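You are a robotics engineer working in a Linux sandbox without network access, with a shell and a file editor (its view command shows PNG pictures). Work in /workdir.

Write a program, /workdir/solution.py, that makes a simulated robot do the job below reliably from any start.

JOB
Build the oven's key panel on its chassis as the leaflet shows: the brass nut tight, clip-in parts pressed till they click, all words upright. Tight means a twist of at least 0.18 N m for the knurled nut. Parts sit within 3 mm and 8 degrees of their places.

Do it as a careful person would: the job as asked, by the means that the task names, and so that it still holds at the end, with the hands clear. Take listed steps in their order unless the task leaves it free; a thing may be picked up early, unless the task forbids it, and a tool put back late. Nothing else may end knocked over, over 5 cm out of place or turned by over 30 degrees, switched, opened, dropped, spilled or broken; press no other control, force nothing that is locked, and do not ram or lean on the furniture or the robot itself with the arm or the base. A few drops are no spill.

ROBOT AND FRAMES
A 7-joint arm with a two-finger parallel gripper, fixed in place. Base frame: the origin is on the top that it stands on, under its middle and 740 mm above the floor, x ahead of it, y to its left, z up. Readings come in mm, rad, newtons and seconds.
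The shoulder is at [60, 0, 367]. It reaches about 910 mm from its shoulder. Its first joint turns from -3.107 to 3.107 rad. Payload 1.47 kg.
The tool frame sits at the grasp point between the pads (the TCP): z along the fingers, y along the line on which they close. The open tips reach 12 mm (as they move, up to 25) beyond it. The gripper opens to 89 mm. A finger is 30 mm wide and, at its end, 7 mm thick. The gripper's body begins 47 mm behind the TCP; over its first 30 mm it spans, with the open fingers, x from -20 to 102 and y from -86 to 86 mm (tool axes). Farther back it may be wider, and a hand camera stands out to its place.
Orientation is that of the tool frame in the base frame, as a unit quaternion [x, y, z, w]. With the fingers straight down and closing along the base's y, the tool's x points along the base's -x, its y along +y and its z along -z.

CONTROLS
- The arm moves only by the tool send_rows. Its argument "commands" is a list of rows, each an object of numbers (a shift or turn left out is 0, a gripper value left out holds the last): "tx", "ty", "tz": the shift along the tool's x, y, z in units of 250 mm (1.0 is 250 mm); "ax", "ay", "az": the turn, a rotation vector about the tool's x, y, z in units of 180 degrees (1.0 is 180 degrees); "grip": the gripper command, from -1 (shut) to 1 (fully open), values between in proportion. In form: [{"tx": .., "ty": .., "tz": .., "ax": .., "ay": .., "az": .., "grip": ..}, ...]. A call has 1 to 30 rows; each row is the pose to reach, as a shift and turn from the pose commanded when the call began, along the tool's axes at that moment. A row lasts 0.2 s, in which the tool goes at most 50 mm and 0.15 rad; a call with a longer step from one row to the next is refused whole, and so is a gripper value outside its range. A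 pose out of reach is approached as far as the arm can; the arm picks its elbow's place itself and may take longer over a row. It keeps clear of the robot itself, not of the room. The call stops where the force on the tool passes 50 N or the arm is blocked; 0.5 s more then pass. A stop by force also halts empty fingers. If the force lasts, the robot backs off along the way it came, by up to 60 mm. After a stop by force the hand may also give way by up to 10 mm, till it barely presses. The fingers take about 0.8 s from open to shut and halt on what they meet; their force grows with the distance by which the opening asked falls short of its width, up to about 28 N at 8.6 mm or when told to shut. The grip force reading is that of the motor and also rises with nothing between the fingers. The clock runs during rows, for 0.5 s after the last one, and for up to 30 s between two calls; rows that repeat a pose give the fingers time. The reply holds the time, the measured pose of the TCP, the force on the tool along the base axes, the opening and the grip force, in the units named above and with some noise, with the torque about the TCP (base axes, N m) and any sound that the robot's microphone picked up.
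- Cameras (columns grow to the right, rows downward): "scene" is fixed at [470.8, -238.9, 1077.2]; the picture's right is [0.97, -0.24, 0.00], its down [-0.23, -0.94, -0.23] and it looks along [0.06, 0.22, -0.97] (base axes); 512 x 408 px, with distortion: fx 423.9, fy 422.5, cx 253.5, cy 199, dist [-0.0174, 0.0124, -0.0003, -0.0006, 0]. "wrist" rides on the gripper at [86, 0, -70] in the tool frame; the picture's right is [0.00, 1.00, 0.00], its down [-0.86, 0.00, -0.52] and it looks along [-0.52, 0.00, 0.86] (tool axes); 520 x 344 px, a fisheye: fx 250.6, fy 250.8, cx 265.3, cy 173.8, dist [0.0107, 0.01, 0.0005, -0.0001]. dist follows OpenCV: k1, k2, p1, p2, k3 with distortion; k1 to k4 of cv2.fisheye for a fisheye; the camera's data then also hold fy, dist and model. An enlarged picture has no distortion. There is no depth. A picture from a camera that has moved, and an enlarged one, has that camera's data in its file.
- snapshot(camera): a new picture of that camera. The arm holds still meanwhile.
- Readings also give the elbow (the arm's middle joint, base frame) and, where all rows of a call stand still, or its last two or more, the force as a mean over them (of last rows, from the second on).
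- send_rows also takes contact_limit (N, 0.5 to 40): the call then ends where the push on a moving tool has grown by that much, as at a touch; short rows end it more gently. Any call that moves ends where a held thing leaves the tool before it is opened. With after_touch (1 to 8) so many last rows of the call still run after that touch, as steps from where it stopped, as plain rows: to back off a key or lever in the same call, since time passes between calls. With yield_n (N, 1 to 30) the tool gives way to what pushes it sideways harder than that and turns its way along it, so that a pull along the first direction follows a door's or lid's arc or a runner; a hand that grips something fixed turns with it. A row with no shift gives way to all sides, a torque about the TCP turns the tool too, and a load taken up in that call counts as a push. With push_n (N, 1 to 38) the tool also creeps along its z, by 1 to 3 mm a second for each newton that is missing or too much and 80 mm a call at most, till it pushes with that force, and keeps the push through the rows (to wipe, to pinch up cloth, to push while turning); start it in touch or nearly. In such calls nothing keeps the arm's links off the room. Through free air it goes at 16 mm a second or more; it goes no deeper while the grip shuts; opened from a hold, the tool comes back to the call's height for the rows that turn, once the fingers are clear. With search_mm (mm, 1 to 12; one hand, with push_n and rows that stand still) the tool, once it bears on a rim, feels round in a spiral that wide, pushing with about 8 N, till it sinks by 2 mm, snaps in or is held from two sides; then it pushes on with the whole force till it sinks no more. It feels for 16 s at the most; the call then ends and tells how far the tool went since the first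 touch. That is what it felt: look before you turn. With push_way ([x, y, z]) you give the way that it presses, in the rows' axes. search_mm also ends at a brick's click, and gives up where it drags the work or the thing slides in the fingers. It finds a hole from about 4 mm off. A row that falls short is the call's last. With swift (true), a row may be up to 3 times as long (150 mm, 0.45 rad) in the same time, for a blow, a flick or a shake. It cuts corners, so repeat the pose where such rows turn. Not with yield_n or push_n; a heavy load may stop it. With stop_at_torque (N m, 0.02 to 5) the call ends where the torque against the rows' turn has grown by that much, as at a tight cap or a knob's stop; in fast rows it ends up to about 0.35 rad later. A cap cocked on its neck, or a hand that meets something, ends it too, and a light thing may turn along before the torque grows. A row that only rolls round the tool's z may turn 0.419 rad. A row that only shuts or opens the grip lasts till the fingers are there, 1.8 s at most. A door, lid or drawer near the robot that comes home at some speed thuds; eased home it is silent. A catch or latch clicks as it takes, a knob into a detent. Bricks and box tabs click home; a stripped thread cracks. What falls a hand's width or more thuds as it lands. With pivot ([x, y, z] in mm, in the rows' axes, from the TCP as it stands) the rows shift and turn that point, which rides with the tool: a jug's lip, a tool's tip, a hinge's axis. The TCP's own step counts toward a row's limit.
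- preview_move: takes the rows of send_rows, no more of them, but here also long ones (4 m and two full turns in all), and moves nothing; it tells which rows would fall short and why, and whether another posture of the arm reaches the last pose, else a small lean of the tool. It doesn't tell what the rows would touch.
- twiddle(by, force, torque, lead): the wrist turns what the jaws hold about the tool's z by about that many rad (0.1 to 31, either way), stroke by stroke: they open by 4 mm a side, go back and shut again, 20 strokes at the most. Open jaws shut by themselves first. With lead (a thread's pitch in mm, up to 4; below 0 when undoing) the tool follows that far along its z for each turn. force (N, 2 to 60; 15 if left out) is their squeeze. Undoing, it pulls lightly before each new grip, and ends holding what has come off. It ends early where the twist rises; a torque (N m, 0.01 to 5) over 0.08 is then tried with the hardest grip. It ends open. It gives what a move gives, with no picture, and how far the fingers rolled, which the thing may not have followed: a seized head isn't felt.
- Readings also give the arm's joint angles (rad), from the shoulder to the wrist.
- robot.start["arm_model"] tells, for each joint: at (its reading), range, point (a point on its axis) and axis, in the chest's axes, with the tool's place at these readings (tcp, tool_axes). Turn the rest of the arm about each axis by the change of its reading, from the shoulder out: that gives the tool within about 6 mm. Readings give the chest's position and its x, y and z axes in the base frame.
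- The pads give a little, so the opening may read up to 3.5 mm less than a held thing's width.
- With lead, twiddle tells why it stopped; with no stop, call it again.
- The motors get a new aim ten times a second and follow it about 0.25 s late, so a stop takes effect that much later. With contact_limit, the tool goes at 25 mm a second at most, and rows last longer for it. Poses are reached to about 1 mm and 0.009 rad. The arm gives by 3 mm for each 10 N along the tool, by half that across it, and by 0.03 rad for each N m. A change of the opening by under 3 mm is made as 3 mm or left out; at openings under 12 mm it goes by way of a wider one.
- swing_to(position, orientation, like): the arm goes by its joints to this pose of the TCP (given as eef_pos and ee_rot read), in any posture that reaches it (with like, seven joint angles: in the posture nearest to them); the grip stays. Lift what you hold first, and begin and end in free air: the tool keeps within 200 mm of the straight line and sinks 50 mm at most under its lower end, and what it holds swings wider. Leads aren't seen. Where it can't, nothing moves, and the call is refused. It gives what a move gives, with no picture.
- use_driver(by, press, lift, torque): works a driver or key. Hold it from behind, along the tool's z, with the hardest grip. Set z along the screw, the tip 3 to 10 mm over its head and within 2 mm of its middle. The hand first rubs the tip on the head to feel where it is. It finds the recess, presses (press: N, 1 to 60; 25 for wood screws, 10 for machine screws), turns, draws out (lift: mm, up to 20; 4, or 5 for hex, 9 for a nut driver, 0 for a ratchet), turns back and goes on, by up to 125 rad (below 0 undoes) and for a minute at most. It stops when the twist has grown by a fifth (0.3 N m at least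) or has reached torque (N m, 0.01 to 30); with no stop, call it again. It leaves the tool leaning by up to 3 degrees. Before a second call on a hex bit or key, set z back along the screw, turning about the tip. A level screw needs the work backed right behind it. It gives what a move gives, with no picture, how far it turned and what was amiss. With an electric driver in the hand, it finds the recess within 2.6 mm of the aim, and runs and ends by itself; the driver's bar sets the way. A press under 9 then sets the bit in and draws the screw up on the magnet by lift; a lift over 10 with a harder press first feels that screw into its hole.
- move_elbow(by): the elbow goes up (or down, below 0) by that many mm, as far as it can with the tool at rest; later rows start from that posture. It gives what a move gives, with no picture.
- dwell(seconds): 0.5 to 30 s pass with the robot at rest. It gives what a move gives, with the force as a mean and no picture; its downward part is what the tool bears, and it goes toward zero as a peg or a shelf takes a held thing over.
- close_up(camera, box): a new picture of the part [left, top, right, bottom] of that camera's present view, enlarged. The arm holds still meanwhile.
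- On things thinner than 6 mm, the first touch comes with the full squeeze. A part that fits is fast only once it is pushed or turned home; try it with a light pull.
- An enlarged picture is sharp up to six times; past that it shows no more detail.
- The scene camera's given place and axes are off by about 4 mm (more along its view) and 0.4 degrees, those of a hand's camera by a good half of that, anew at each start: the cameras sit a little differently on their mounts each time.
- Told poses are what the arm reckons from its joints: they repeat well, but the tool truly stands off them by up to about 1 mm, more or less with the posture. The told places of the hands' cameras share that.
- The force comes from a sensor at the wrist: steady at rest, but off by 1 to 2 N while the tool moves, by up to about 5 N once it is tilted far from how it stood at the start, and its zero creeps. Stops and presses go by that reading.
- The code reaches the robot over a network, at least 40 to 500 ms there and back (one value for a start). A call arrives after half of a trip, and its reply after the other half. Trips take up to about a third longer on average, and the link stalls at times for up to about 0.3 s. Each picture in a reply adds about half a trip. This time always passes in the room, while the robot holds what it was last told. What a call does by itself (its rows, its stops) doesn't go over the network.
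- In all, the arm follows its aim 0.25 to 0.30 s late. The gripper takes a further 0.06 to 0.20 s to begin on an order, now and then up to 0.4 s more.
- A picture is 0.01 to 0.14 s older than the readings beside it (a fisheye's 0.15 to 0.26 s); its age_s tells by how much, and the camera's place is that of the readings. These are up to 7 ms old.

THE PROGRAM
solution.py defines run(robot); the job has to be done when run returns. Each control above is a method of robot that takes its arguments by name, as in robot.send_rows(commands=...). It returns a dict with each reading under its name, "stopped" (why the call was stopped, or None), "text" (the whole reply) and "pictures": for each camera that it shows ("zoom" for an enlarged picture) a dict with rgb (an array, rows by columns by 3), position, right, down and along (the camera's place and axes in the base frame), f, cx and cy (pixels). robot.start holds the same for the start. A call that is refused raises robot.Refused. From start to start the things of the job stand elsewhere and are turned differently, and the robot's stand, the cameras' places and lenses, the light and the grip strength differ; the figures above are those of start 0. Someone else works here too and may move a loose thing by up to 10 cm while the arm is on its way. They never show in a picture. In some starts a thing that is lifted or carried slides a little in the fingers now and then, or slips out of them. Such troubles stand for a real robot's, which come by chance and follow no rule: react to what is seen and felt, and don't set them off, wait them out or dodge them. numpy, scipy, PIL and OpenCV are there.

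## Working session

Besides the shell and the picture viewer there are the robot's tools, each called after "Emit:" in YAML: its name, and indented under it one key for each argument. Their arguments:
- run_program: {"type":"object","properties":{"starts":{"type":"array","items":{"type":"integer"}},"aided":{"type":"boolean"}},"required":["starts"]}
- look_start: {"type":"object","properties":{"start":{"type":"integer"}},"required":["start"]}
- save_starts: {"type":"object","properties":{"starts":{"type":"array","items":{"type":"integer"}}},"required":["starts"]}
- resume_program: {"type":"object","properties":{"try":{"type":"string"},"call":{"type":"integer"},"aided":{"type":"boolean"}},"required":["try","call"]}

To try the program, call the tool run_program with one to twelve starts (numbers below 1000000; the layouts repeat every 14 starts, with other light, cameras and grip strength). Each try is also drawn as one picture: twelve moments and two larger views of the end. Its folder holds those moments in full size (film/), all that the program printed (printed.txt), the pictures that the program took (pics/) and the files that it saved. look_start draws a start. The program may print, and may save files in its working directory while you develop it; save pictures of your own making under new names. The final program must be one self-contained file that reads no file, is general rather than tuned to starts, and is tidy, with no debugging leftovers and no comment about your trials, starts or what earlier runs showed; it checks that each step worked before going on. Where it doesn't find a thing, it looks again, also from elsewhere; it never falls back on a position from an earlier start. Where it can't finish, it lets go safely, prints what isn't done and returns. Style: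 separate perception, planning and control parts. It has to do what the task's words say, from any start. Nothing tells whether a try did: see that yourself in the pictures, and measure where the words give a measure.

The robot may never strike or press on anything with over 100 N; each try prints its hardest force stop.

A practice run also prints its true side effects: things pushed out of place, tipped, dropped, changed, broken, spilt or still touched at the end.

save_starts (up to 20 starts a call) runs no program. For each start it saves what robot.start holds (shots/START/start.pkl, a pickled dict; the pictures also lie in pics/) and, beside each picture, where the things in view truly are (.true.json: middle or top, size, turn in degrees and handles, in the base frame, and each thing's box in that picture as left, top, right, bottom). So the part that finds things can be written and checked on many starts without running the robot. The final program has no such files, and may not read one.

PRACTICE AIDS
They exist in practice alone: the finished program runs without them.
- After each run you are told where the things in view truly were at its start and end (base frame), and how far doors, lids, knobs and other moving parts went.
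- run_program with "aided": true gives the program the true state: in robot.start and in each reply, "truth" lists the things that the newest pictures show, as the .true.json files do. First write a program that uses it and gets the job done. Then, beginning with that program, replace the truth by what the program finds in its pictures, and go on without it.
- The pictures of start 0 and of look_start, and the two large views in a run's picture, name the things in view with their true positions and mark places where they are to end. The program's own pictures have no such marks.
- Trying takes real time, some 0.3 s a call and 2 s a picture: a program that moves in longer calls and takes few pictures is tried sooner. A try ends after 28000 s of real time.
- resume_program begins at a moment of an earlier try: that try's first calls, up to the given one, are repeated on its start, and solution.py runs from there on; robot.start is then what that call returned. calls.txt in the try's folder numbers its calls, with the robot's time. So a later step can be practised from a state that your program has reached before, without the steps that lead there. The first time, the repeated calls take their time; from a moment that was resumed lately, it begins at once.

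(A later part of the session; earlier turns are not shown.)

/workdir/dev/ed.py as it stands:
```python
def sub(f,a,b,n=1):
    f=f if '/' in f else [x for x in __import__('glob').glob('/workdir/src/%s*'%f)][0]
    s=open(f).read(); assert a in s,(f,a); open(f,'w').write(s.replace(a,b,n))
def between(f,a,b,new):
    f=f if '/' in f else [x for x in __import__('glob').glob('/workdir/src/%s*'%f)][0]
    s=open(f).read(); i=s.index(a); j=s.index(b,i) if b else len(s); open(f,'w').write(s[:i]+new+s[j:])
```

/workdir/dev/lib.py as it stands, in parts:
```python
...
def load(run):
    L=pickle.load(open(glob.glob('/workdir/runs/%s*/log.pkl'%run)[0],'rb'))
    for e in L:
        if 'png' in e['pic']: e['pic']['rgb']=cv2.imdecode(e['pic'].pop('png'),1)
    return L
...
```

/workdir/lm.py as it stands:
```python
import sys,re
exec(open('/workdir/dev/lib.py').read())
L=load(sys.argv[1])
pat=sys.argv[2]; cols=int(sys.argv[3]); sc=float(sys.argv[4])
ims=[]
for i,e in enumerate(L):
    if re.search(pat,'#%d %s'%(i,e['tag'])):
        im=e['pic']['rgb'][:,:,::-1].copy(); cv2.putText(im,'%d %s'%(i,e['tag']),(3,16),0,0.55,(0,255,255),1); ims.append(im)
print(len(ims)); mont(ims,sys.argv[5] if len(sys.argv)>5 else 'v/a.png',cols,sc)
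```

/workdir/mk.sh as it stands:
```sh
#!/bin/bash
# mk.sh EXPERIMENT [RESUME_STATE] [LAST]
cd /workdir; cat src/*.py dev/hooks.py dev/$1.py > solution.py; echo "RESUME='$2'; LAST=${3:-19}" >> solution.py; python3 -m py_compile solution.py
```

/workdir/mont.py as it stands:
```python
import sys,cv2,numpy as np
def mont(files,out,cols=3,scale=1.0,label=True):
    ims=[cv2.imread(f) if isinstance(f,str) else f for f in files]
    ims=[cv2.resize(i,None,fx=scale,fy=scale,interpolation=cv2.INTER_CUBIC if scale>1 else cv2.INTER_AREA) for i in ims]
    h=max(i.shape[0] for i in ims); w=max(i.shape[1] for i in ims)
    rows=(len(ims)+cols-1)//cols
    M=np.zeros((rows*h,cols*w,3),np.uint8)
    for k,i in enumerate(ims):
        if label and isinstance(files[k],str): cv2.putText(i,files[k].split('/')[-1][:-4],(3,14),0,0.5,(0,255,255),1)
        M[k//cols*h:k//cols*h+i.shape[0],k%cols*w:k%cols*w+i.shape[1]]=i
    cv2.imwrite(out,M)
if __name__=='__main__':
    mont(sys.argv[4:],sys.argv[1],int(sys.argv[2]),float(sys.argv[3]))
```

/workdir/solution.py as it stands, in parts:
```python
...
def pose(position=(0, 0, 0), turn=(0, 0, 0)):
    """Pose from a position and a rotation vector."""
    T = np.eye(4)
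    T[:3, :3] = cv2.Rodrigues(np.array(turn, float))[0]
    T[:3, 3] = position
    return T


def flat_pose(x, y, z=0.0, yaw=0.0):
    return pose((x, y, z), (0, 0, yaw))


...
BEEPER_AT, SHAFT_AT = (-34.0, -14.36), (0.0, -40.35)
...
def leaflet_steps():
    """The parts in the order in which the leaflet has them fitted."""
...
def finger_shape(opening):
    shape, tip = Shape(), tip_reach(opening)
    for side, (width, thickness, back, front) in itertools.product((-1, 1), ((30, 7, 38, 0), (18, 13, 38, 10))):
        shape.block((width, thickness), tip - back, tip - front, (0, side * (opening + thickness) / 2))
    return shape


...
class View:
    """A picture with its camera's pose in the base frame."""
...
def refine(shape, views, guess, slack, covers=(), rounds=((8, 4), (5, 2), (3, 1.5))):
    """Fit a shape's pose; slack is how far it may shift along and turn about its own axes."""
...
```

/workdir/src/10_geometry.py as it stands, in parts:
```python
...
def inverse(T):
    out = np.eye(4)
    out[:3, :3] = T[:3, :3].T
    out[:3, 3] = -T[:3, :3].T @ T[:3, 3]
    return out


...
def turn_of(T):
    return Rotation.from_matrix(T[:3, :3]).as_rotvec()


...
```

```bash
cd /workdir; grep -v -E '^ *[0-9]+ (swing_to|send_rows|dwell|close_up|snapshot)' runs/013_start14/trace.txt | cut -c1-420
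```

```text
corr [-1.27 -0.47  1.33] [-0.12 -0.01  0.09] chassis [550.29  12.7   24.9 ] [-0.06 -0.08 -0.01]
missing []
== state 0 call 39
grasp beeper direct True cost 1.7 open 24 [0.01 0.24 0.   2.5  0.   0.4  0.01]
  sight q 0.50 True [-0.62 -0.17] 0.0
  shut q 0.34 True [ 0. -0.  0.] [-0.47  0.86 -0.66] [-0.    0.23  0.  ]
  hand 0.72 0.60 [ 0.07  0.09 -0.32] [-0.    0.26  0.  ]
  hand 0.79 0.61 [-0.45  0.1  -0.98] [0.01 0.01 0.  ]
  base 0.75 0.10 [ 0.39 -0.06 -0.01]
  >> above [ 0.54 -0.24  6.85] [0.27 0.01 0.02] [-0.2  0.1  0.1] 
  >> trim [-0.26  0.76  6.75] [0.27 0.01 0.02] [-0.2  0.  -0.2] 
  >> trim [ 0.54 -0.24  6.65] [0.27 0.01 0.02] [-0.1 -0.1 -0.1] 
  >> touch [-0.36 -0.04  0.35] [0.27 0.01 0.02] [-0.4  0.1  0.7] 
  >> push 6 [-0.36 -0.04  0.15] [0.27 0.01 0.02] [-2.56 -0.04  5.64] 
  >> push 12 [-0.36 -0.04  0.05] [0.27 0.01 0.02] [-5.35 -0.01 11.75] 
  >> push 18 [-0.66 -0.13 -1.25] [ 0.27  0.01 -0.1 ] [-7.8   0.01 16.82] 
  >> push 25 [-0.22  0.   -1.95] [ 0.15 -0.1   0.02] [-10.89   0.15  23.97] 
  >> push 32 [-0.12  0.04 -1.95] [ 0.04 -0.1   0.02] [-14.15   0.16  31.38] 
  >> ease [ 0.14  0.   -0.84] [0.15 0.01 0.02] [-2.14 -0.03  5.69] 
  >> open [ 0.04  0.   -1.14] [0.15 0.01 0.02] [-0.15 -0.04  0.83] 
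  done 0.68 0.77 [-0.61  0.05 -0.19] [-0.07 -0.32 -0.  ]
== state 1 call 65
grasp switch board direct False cost 12.1 open 82 [-0.6  -0.1   0.    2.99  0.05  0.47  0.06]
  sight q 0.72 True [-1.08  0.84] -0.1
  shut q 0.60 True [0. 0. 0.] [-0.59  0.36 -0.04] [ 0.01  0.19 -0.88]
grasp switch board direct True cost 0.7 open 57 [0.2  0.84 0.   1.48 0.   0.82 0.2 ]
  sight q 0.72 True [-2.    0.35] 0.6
  shut q 0.70 True [-0. -0. -0.] [0.46 0.97 0.05] [-0.23 -0.   -0.12]
  hand 0.73 0.80 [0.27 0.44 0.03] [-0.16 -0.23  0.08]
  hand 0.73 0.80 [0.35 0.45 0.08] [-0.16 -0.32  0.09]
  base 0.81 0.15 [0.12 0.11 0.  ]
  >> above [-0.46 -0.51  7.96] [-0.1   0.03 -0.08] [-0.2 -0.4 -0.4] 
  >> trim [0.84 0.09 8.26] [-0.1   0.03 -0.08] [-0.2 -0.1 -0.2] 
  >> trim [-0.16  0.29  7.96] [-0.1   0.03 -0.08] [-0.4 -0.4 -0.4] 
  >> touch [-0.86  0.44  0.76] [ 0.01  0.03 -0.08] [-0.5 -0.4  0.4] 
  >> push 6 [-0.66  0.49  0.46] [0.12 0.03 0.04] [-3.42 -0.74  5.89] 
  >> push 12 [-0.66  0.49  0.26] [0.12 0.03 0.04] [-6.08 -0.99 11.39] 
  >> push 18 [-0.86 -0.01 -0.84] [0.12 0.03 0.04] [-9.9  -1.66 17.62] 
  >> push 25 [-0.91 -0.06 -0.94] [ 0.01 -0.08  0.04] [-12.89  -1.78  24.12] 
  >> push 32 [ 0.39  0.34 -3.34] [ 0.01  0.15 -0.08] [-14.89  -1.66  29.77] 
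  >> ease [ 0.29  0.24 -3.34] [ 0.01  0.15 -0.08] [-3.34 -0.67  5.57] 
  >> open [ 0.39  0.24 -3.34] [ 0.01  0.15 -0.08] [-0.44 -0.1  -0.05] 
  done 0.83 1.00 [ 0.27  0.01 -0.66] [-0.06 -0.1   0.06]
== state 2 call 104
grasp display board direct True cost 0.4 open 38 [ 0.19  0.22  0.    2.56 -0.    0.36 -0.76]
  sight q 0.82 True [-0.68 -1.01] -0.1
  shut q 0.43 True [ 0. -0.  0.] [-1.05  0.54 -0.07] [-0.21  0.15 -0.05]
  hand 0.64 0.76 [-0.11 -0.07 -0.01] [ 0.1  -0.1  -0.09]
  hand 0.68 0.76 [ 0.24 -0.1   0.01] [ 0.05  0.95 -0.08]
  base 0.82 0.10 [-0.26  0.12  0.08]
  >> above [ 0.22 -0.11  7.52] [0.   0.1  0.12] [-0.4  0.  -0.4] 
  >> touch [0.12 0.39 2.22] [0.   0.1  0.23] [-0.8 -0.3 -0.2] 
  >> push 6 [0.18 0.49 2.12] [0.   0.21 0.35] [-4.25 -0.94  5.8 ] 
  >> push 12 [-0.42  0.13  1.53] [-0.11  0.44  0.35] [-7.82 -1.25 11.54] 
  >> push 18 [-0.86  0.04 -1.59] [-0.11 -0.7   0.23] [-10.95  -1.37  16.46] 
  >> push 25 [-0.75  0.09 -1.89] [ 0.   -0.47  0.12] [-13.85  -2.57  24.16] 
  >> push 32 [-0.33 -0.11 -2.58] [ 0.   -0.02  0.23] [-16.6   -3.52  30.64] 
  >> ease [-0.43 -0.11 -2.58] [ 0.   -0.02  0.23] [-3.   -0.65  5.12] 
  >> open [-0.43 -0.11 -2.58] [ 0.   -0.02  0.23] [-0.32 -0.05 -0.18] 
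  done 0.75 1.00 [ 0.49  0.   -0.69] [ 0.41  0.29 -0.21]
== state 3 call 128
grasp scale ring direct True cost 0.3 open 56 [-0.23  0.81  0.    1.54  0.    0.79  0.82]
  sight q 0.63 True [-0.59  0.42] -0.0
  shut q 0.56 True [-0. -0.  0.] [ 0.21  0.52 -0.19] [ 0.2  -0.11 -0.  ]
  hand 0.64 0.82 [0.2  0.34 0.41] [-0.    0.16  0.  ]
  hand 0.68 0.83 [0.84 0.35 1.07] [ 0.01 -0.45  0.  ]
  base 0.85 0.22 [-0.17  0.09 -0.11]
  >> above [-0.63 -0.51 21.58] [-0.18 -0.17 -0.14] [-0.3 -0.4 -0.6] 
  >> trim [ 0.2   1.13 21.58] [-0.09 -0.24 -0.14] [-0.3 -0.2 -0.4] 
  >> trim [ 0.7  -0.17 21.68] [-0.09 -0.24 -0.14] [-0.2 -0.3 -0.3] 
  >> touch [ 0.2   0.13 15.48] [-0.09 -0.24 -0.14] [-0.5  0.2 -0.4] 
  >> push 4 [0.1  0.13 4.28] [-0.09 -0.24 -0.14] [-1.05  0.69 -0.02] 
  >> push 8 [ 0.1  -0.07 -0.32] [-0.09 -0.24 -0.14] [-4.05  0.96  6.34] 
  >> ease [ 0.06  0.06 -0.32] [-0.16 -0.33 -0.23] [-2.04  0.95  2.41] 
  >> open [ 0.1  -0.07 -0.32] [-0.09 -0.24 -0.14] [-0.34 -0.07 -0.06] 
  done 0.86 0.41 [-0.13  0.09 -0.33] [-0.04  0.08 -0.  ]
== state 4 call 150
grasp left spring direct True cost 0.3 open 21 [0.34 0.04 0.   2.8  0.   0.3  1.65]
  sight q 0.57 True [-0.71  0.21] -0.0
  shut q 0.56 True [-0. -0.  0.] [ 0.76  0.56 -0.29] [-0.07 -0.09  0.04]
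  hand 0.64 0.71 [-0.12 -0.5  -0.04] [ 0.04  0.06 -0.  ]
  hand 0.72 0.71 [-6.85 -0.29 -5.27] [ 0.05  7.53 -0.  ]
  base 0.83 0.12 [ 0.04 -0.03 -0.05]
  >> above [-0.21 -0.35 12.72] [-0.08 -0.17  0.27] [ 0.  -0.4 -0.2] 
  >> trim [-0.31 -0.35 12.72] [-0.08 -0.17  0.27] [ 0.  -0.3 -0.2] 
  >> trim [ 0.09  1.05 12.92] [-0.08 -0.17  0.27] [-0.2 -0.2 -0.1] 
  >> touch [-0.11  0.35  7.22] [-0.08 -0.17  0.27] [-0.3 -0.5 -0.3] 
  >> push 4 [ 0.09  0.05 -0.88] [-0.08 -0.17  0.27] [-0.67 -0.48  0.48] 
  >> push 8 [ 0.09 -0.05 -0.98] [-0.08 -0.17  0.27] [-3.68  0.27  7.87] 
  >> ease [ 0.09 -0.05 -0.98] [-0.08 -0.17  0.27] [-1.14 -0.18  2.5 ] 
  >> open [ 0.8   0.38 -2.18] [-0.19 -0.16 -0.3 ] [-0.45 -0.55  0.65] 
  done 0.69 0.75 [ 0.15  0.39 -1.05] [ 0.11  0.07 -0.  ]
== state 5 call 173
grasp right spring direct True cost 0.2 open 21 [-0.52  0.18  0.    2.6  -0.    0.36 -0.52]
  sight q 0.45 True [-0.37  1.03] 0.0
  shut q 0.47 True [-0. -0.  0.] [ 0.77  1.12 -0.29] [-0.23 -0.11 -0.23]
  hand 0.59 0.65 [0.   0.5  0.06] [-0.04  0.03 -0.  ]
  hand 0.67 0.67 [-4.11  0.42 -5.07] [-0.02  0.78  0.  ]
  base 0.81 0.11 [ 0.27  0.18 -0.08]
  >> above [ 0.29  0.17 13.01] [-0.   -0.12 -0.02] [-0.1 -0.1 -0.1] 
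  >> trim [ 0.19  0.17 13.11] [-0.   -0.12 -0.02] [ 0.  -0.2 -0.2] 
  >> trim [-0.61 -0.13 13.21] [-0.   -0.12 -0.02] [ 0.2 -0.2  0.1] 
  >> touch [-0.41 -0.43 -0.79] [-0.   -0.12 -0.02] [-0.3 -0.2  0.6] 
  >> push 4 [-0.31 -0.43 -0.79] [-0.   -0.12 -0.02] [-2.15  0.15  4.23] 
  >> push 8 [-0.31 -0.43 -0.79] [-0.   -0.12 -0.02] [-3.71  0.46  7.45] 
  >> ease [-0.31 -0.43 -0.79] [-0.   -0.12 -0.02] [-1.3  -0.03  2.67] 
  >> open [-0.11 -0.33 -2.09] [-0.   -0.12 -0.02] [-0.27 -0.18  0.9 ] 
  done 0.74 0.75 [-0.17 -0.43 -1.17] [ 0.17 -0.28  0.  ]
== state 6 call 195
grasp knurled nut direct False cost 11.9 open 35.5 [-0.1   0.91  0.    1.43  0.05  0.54 -0.15]
  sight q 0.42 True [-0.47  0.24] -0.0
  shut q 0.41 True [-0. -0. -0.] [0.2  0.61 0.29] [ 0.13  0.06 -0.1 ]
grasp knurled nut direct True cost 0.2 open 35.5 [-0.11  0.81  0.    1.53  0.    0.8   0.15]
  sight q 0.52 True [ 0.62 -0.04] -0.0
  shut q 0.55 True [ 0. -0. -0.] [-0.42  0.51  0.43] [-0.11  0.01 -0.07]
  hand 0.75 0.84 [-0.17 -0.11  0.13] [-0.08  0.23  0.  ]
  hand 0.75 0.84 [-0.24 -0.12  0.07] [-0.08  0.44  0.  ]
  base 0.68 0.09 [ 0.07  0.17 -0.02]
  >> above [ 0.26  0.04 14.11] [-0.02  0.02  0.19] [-0.2 -0.1 -0.3] 
  >> trim [ 0.26  0.14 14.21] [-0.02  0.02  0.19] [-0.1  0.1 -0.2] 
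  >> trim [-0.84 -0.36 14.01] [-0.02  0.02  0.19] [-0.5 -0.1 -0.2] 
  >> touch [-0.09 -0.06  6.11] [-0.02  0.14  0.19] [0.2 0.  0.2] 
224 twiddle   t=391.8 p=[550.1, -26.9, 63.9] F=[-0.22, 0.01, -0.08] T=[0.02, 0.02, 0.0] o=38.7 g=0 {'by': 12.0, 'force': 15, 'torque': 0.25, 'lead': 1.0} ['fingers rolled: 12.008', 'strokes: 5']
  >> twiddle [-0.56  0.64  4.2 ] [ -0.07   0.68 147.81] [-0.22  0.01 -0.08] 
225 twiddle   t=441.4 p=[549.8, -27.0, 63.2] F=[-0.11, -0.04, -0.03] T=[0.01, -0.01, 0.0] o=38.7 g=0 {'by': 12.0, 'force': 15, 'torque': 0.25, 'lead': 1.0} ['fingers rolled: 12.008', 'strokes: 5']
  >> twiddle [-0.95  0.25  3.5 ] [ -0.13   0.52 115.56] [-0.11 -0.04 -0.03] 
226 twiddle   t=491.7 p=[550.1, -26.5, 62.5] F=[-0.08, 0.18, 0.28] T=[-0.01, -0.03, 0.0] o=38.7 g=0 {'by': 12.0, 'force': 15, 'torque': 0.25, 'lead': 1.0} ['fingers rolled: 12.008', 'strokes: 5']
  >> twiddle [-0.76  0.2   2.82] [-0.91  0.42 83.43] [-0.08  0.18  0.28] 
  >> open [-0.76  0.1   2.82] [-0.91  0.42 83.43] [-0.11  0.16  0.31] 
  done 0.25 0.80 [0.08 0.32 2.83] [-0.03 -0.19  0.  ]
== state 7 call 230
```

```bash
cd /workdir && sed -n '/== state 0/,/== state 1/p' runs/013_start14/trace.txt | grep -E '^ *[0-9]+ ' | cut -c1-400; grep -i -E 'sound|hear|micro' runs/013_start14/trace.txt | cut -c1-300 | head; ls -la --time-style=full-iso runs/013_start14/ | cut -c24-; head -5 runs/013_start14/calls.txt; tail -3 runs/013_start14/calls.txt
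```

```text
 40 send_rows t=70.6 p=[743.7, 12.5, 353.6] F=[-0.13, -0.01, 0.14] T=[0.01, 0.0, 0.0] o=24.0 g=0  
 41 swing_to  t=72.8 p=[460.8, 2.6, 105.5] F=[-0.2, 0.2, 0.3] T=[-0.04, -0.02, -0.01] o=24.0 g=0  
 42 send_rows t=74.4 p=[461.4, 2.7, 57.3] F=[0.37, 0.03, -0.17] T=[0.01, -0.01, -0.01] o=24.0 g=0  
 43 close_up #15 near beeper
 44 send_rows t=76.2 p=[461.3, 2.7, 57.4] F=[-0.1, 0.0, -0.1] T=[0.0, -0.01, 0.0] o=24.0 g=0  
 45 send_rows t=78.2 p=[461.0, 2.9, 29.8] F=[0.1, -0.2, 0.1] T=[0.02, 0.01, -0.01] o=24.0 g=0 {'contact_limit': 5} 
 46 send_rows t=79.7 p=[460.9, 2.9, 29.8] F=[-0.09, -0.04, 0.02] T=[-0.03, -0.04, -0.01] o=13.6 g=28  
 47 close_up #16 shut beeper
 48 send_rows t=81.8 p=[460.9, 2.6, 110.9] F=[0.0, -0.5, 0.4] T=[0.06, -0.01, 0.0] o=13.6 g=28  
 49 swing_to  t=83.0 p=[511.4, -1.0, 129.8] F=[-0.1, 0.0, -0.2] T=[0.0, -0.02, 0.0] o=13.6 g=28  
 50 send_rows t=84.7 p=[511.2, -0.7, 67.7] F=[0.22, -0.07, -0.3] T=[0.0, -0.03, 0.0] o=13.6 g=28  
 51 close_up #17 hover beeper
 52 send_rows t=86.4 p=[512.5, -1.3, 61.8] F=[-0.2, 0.1, 0.1] T=[0.0, -0.03, 0.0] o=13.6 g=28  
 53 send_rows t=87.6 p=[511.7, -0.3, 61.7] F=[-0.2, 0.0, -0.2] T=[0.01, -0.02, -0.01] o=13.6 g=28  
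 54 send_rows t=88.9 p=[512.5, -1.3, 61.6] F=[-0.1, -0.1, -0.1] T=[0.02, -0.01, 0.0] o=13.6 g=28  
 55 send_rows t=91.2 p=[511.6, -1.1, 55.3] F=[-0.4, 0.1, 0.7] T=[-0.02, -0.03, -0.01] o=13.6 g=28 {'contact_limit': 4} ["stopped in row 8: the force on the tool changed by as much as was asked; the commanded pose now lies on the row's line, as far along as the tool got"]
 56 send_rows t=93.5 p=[511.6, -1.1, 55.1] F=[-2.56, -0.04, 5.64] T=[-0.04, 0.02, 0.0] o=13.6 g=28 {'push_n': 6} 
 57 send_rows t=95.7 p=[511.6, -1.1, 55.0] F=[-5.35, -0.01, 11.75] T=[-0.03, 0.06, 0.0] o=13.6 g=28 {'push_n': 12} 
 58 send_rows t=97.9 p=[511.3, -1.2, 53.7] F=[-7.8, 0.01, 16.82] T=[0.0, 0.12, 0.0] o=13.6 g=29 {'push_n': 18} ['heard: snap']
 59 send_rows t=100.2 p=[511.8, -1.0, 53.0] F=[-10.89, 0.15, 23.97] T=[-0.1, 0.19, 0.0] o=13.6 g=28 {'push_n': 25} 
 60 send_rows t=102.4 p=[511.9, -0.9, 53.0] F=[-14.15, 0.16, 31.38] T=[0.0, 0.3, -0.01] o=13.6 g=28 {'push_n': 32} 
 61 send_rows t=104.2 p=[512.1, -1.0, 54.1] F=[-2.14, -0.03, 5.69] T=[0.02, -0.03, 0.0] o=13.6 g=28 {'push_n': 2} ['heard: pop']
 62 send_rows t=105.7 p=[512.0, -1.0, 53.8] F=[-0.15, -0.04, 0.83] T=[0.01, 0.0, -0.01] o=18.9 g=0  
 63 send_rows t=107.3 p=[511.1, -1.1, 83.6] F=[-0.2, 0.0, -0.1] T=[0.0, -0.03, -0.01] o=18.9 g=0  
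 64 close_up #18 done beeper
 65 send_rows t=108.9 p=[510.9, -1.0, 128.5] F=[-0.2, 0.0, -0.4] T=[0.01, -0.03, -0.01] o=18.9 g=0  
 58 send_rows t=97.9 p=[511.3, -1.2, 53.7] F=[-7.8, 0.01, 16.82] T=[0.0, 0.12, 0.0] o=13.6 g=29 {'push_n': 18} ['heard: snap']
 61 send_rows t=104.2 p=[512.1, -1.0, 54.1] F=[-2.14, -0.03, 5.69] T=[0.02, -0.03, 0.0] o=13.6 g=28 {'push_n': 2} ['heard: pop']
 97 send_rows t=161.4 p=[549.8, 46.9, 49.6] F=[-9.9, -1.66, 17.62] T=[0.08, 0.06, -0.04] o=46.7 g=28 {'push_n': 18} ['heard: snap']
121 send_rows t=199.0 p=[548.6, 115.3, 50.5] F=[-10.95, -1.37, 16.46] T=[-0.08, 0.38, -0.03] o=28.0 g=28 {'push_n': 18} ['heard: snap']

nt     4096 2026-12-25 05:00:52.559167527 +0000 .
nt     4096 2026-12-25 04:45:28.587128555 +0000 ..
nt     4764 1970-01-01 00:00:00.000000000 +0000 calls.txt
nt     4096 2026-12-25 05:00:52.539167526 +0000 film
nt  1220953 1970-01-01 00:00:00.000000000 +0000 film.png
nt 16732099 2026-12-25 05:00:11.491165795 +0000 log.pkl
nt     4096 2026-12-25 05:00:09.668019177 +0000 pics
nt        0 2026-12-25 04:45:29.107008691 +0000 printed.txt
nt    82102 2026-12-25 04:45:28.593333934 +0000 solution.py
nt  1170467 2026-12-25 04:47:22.839473029 +0000 state0.pkl
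nt  1170468 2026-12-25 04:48:40.081957877 +0000 state1.pkl
nt  1170469 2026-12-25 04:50:24.857378808 +0000 state2.pkl
nt  1170469 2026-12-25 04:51:37.585426737 +0000 state3.pkl
nt  1170469 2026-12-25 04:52:48.630656143 +0000 state4.pkl
nt  1170469 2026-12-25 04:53:48.876062454 +0000 state5.pkl
nt  1170469 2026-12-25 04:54:45.270231190 +0000 state6.pkl
nt  1170469 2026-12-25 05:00:11.160425475 +0000 state7.pkl
nt    30371 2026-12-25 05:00:11.160425475 +0000 trace.txt
1 1.2 s send_rows
2 5.1 s swing_to
3 6.4 s dwell
4 6.7 s snapshot
5 11.0 s swing_to
228 494.6 s send_rows
229 494.9 s close_up
230 496.3 s send_rows
```

```bash
cd /workdir && python3 lm.py 013 'hover|done' 5 0.5
```

```text
14
```

View /workdir/v/a.png

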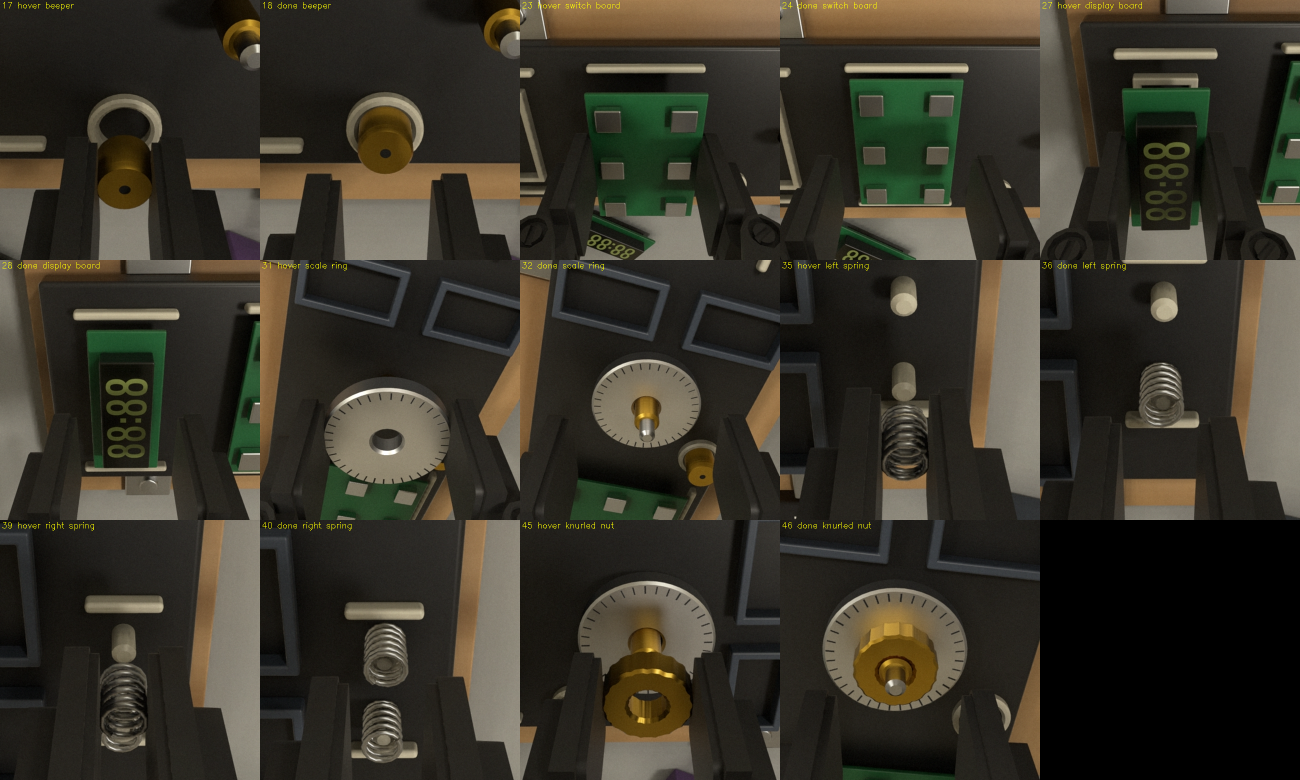

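```bash
cd /workdir
cat > dev/t14.py <<'E'
exec(open('/workdir/dev/lib.py').read())
L=load('013'); P={p.name:p for p in leaflet_steps()}
e=L[46]; v=View(e['pic'],e['corr']); C=L[45]['chassis']; nut=P['knurled nut']
for z in np.arange(6,13,1.):
    g=C@flat_pose(*SHAFT_AT,z); f=refine(nut.body.shape,[v],g,(.15,.15,2,.001,.001,.001),[(finger_shape(e['o']),e['tool'])]); print(z,'%.2f'%f.score,f.pose[:3,3])
im=v.rgb[:,:,::-1].astype('u1'); mont([im[120:420,110:410],View(L[45]['pic']).rgb[:,:,::-1].astype('u1')[150:450,110:410]],'v/a.png',2,2)
E
python3 dev/t14.py; grep -E 'twiddle  ' runs/013_start14/trace.txt | head -1 >/dev/null
```

```text
6.0 0.45 [550.21 -27.74  32.68]
7.0 0.44 [550.22 -27.75  32.71]
8.0 0.43 [550.27 -27.72  32.71]
9.0 0.44 [550.29 -27.71  32.76]
10.0 0.43 [550.38 -27.67  33.05]
11.0 0.25 [550.18 -27.68  36.63]
12.0 0.27 [550.19 -27.64  36.96]
```

View /workdir/v/a.png

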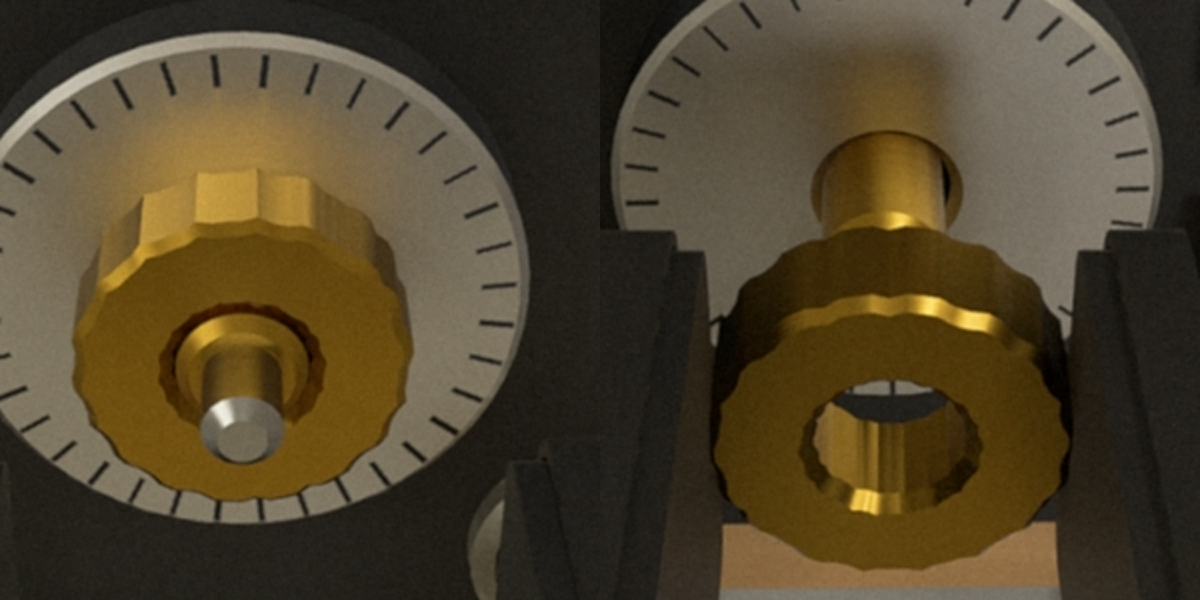

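```bash
cd /workdir && cat > dev/t15.py <<'E'
exec(open('/workdir/dev/lib.py').read())
L=load('013'); print({k:v for k,v in L[20]['pic'].items() if k!='rgb'})
M=[inverse(e['tool'])@View(e['pic']).told for e in L]; print(np.std([m[:3,3] for m in M],0),np.degrees(np.std([turn_of(inverse(M[0])@m) for m in M],0)))
d=pickle.load(open('/workdir/runs/013_start14/state0.pkl','rb'))['start']; print({k:v for k,v in d.items() if k not in('pictures','arm_model','text')})
E
python3 dev/t15.py
```

```text
{'position': array([ 294.3, -168.7,   74.7]), 'right': array([-0.65, -0.76, -0.  ]), 'down': array([-0.56,  0.47,  0.68]), 'along': array([-0.52,  0.44, -0.73]), 'f': 411.8, 'cx': 251.2, 'cy': 193.0, 'age_s': 0.241}
[0.24 0.21 0.16] [0.07 0.05 0.05]
{'stopped': None, 'time': 0.0, 'eef_pos': [461.6, -32.5, 276.3], 'ee_rot': [0.001, 1.0, 0.0, 0.0], 'wrist_force': [0.0, 0.0, 0.0], 'ft_torque': [0.0, 0.0, 0.0], 'opening': 88.8, 'grasp_force': 0.0, 'joint angles': [1.358, -0.696, -1.278, 2.318, -0.73, 1.175, -2.648], 'elbow': [71.9, -182.9, 601.2], 'chest position': [0.1, -0.0, 367.0], 'chest axes': [[1.0, 0.0, 0.0], [0.0, 1.0, 0.0], [0.0, 0.0, 1.0]]}
```

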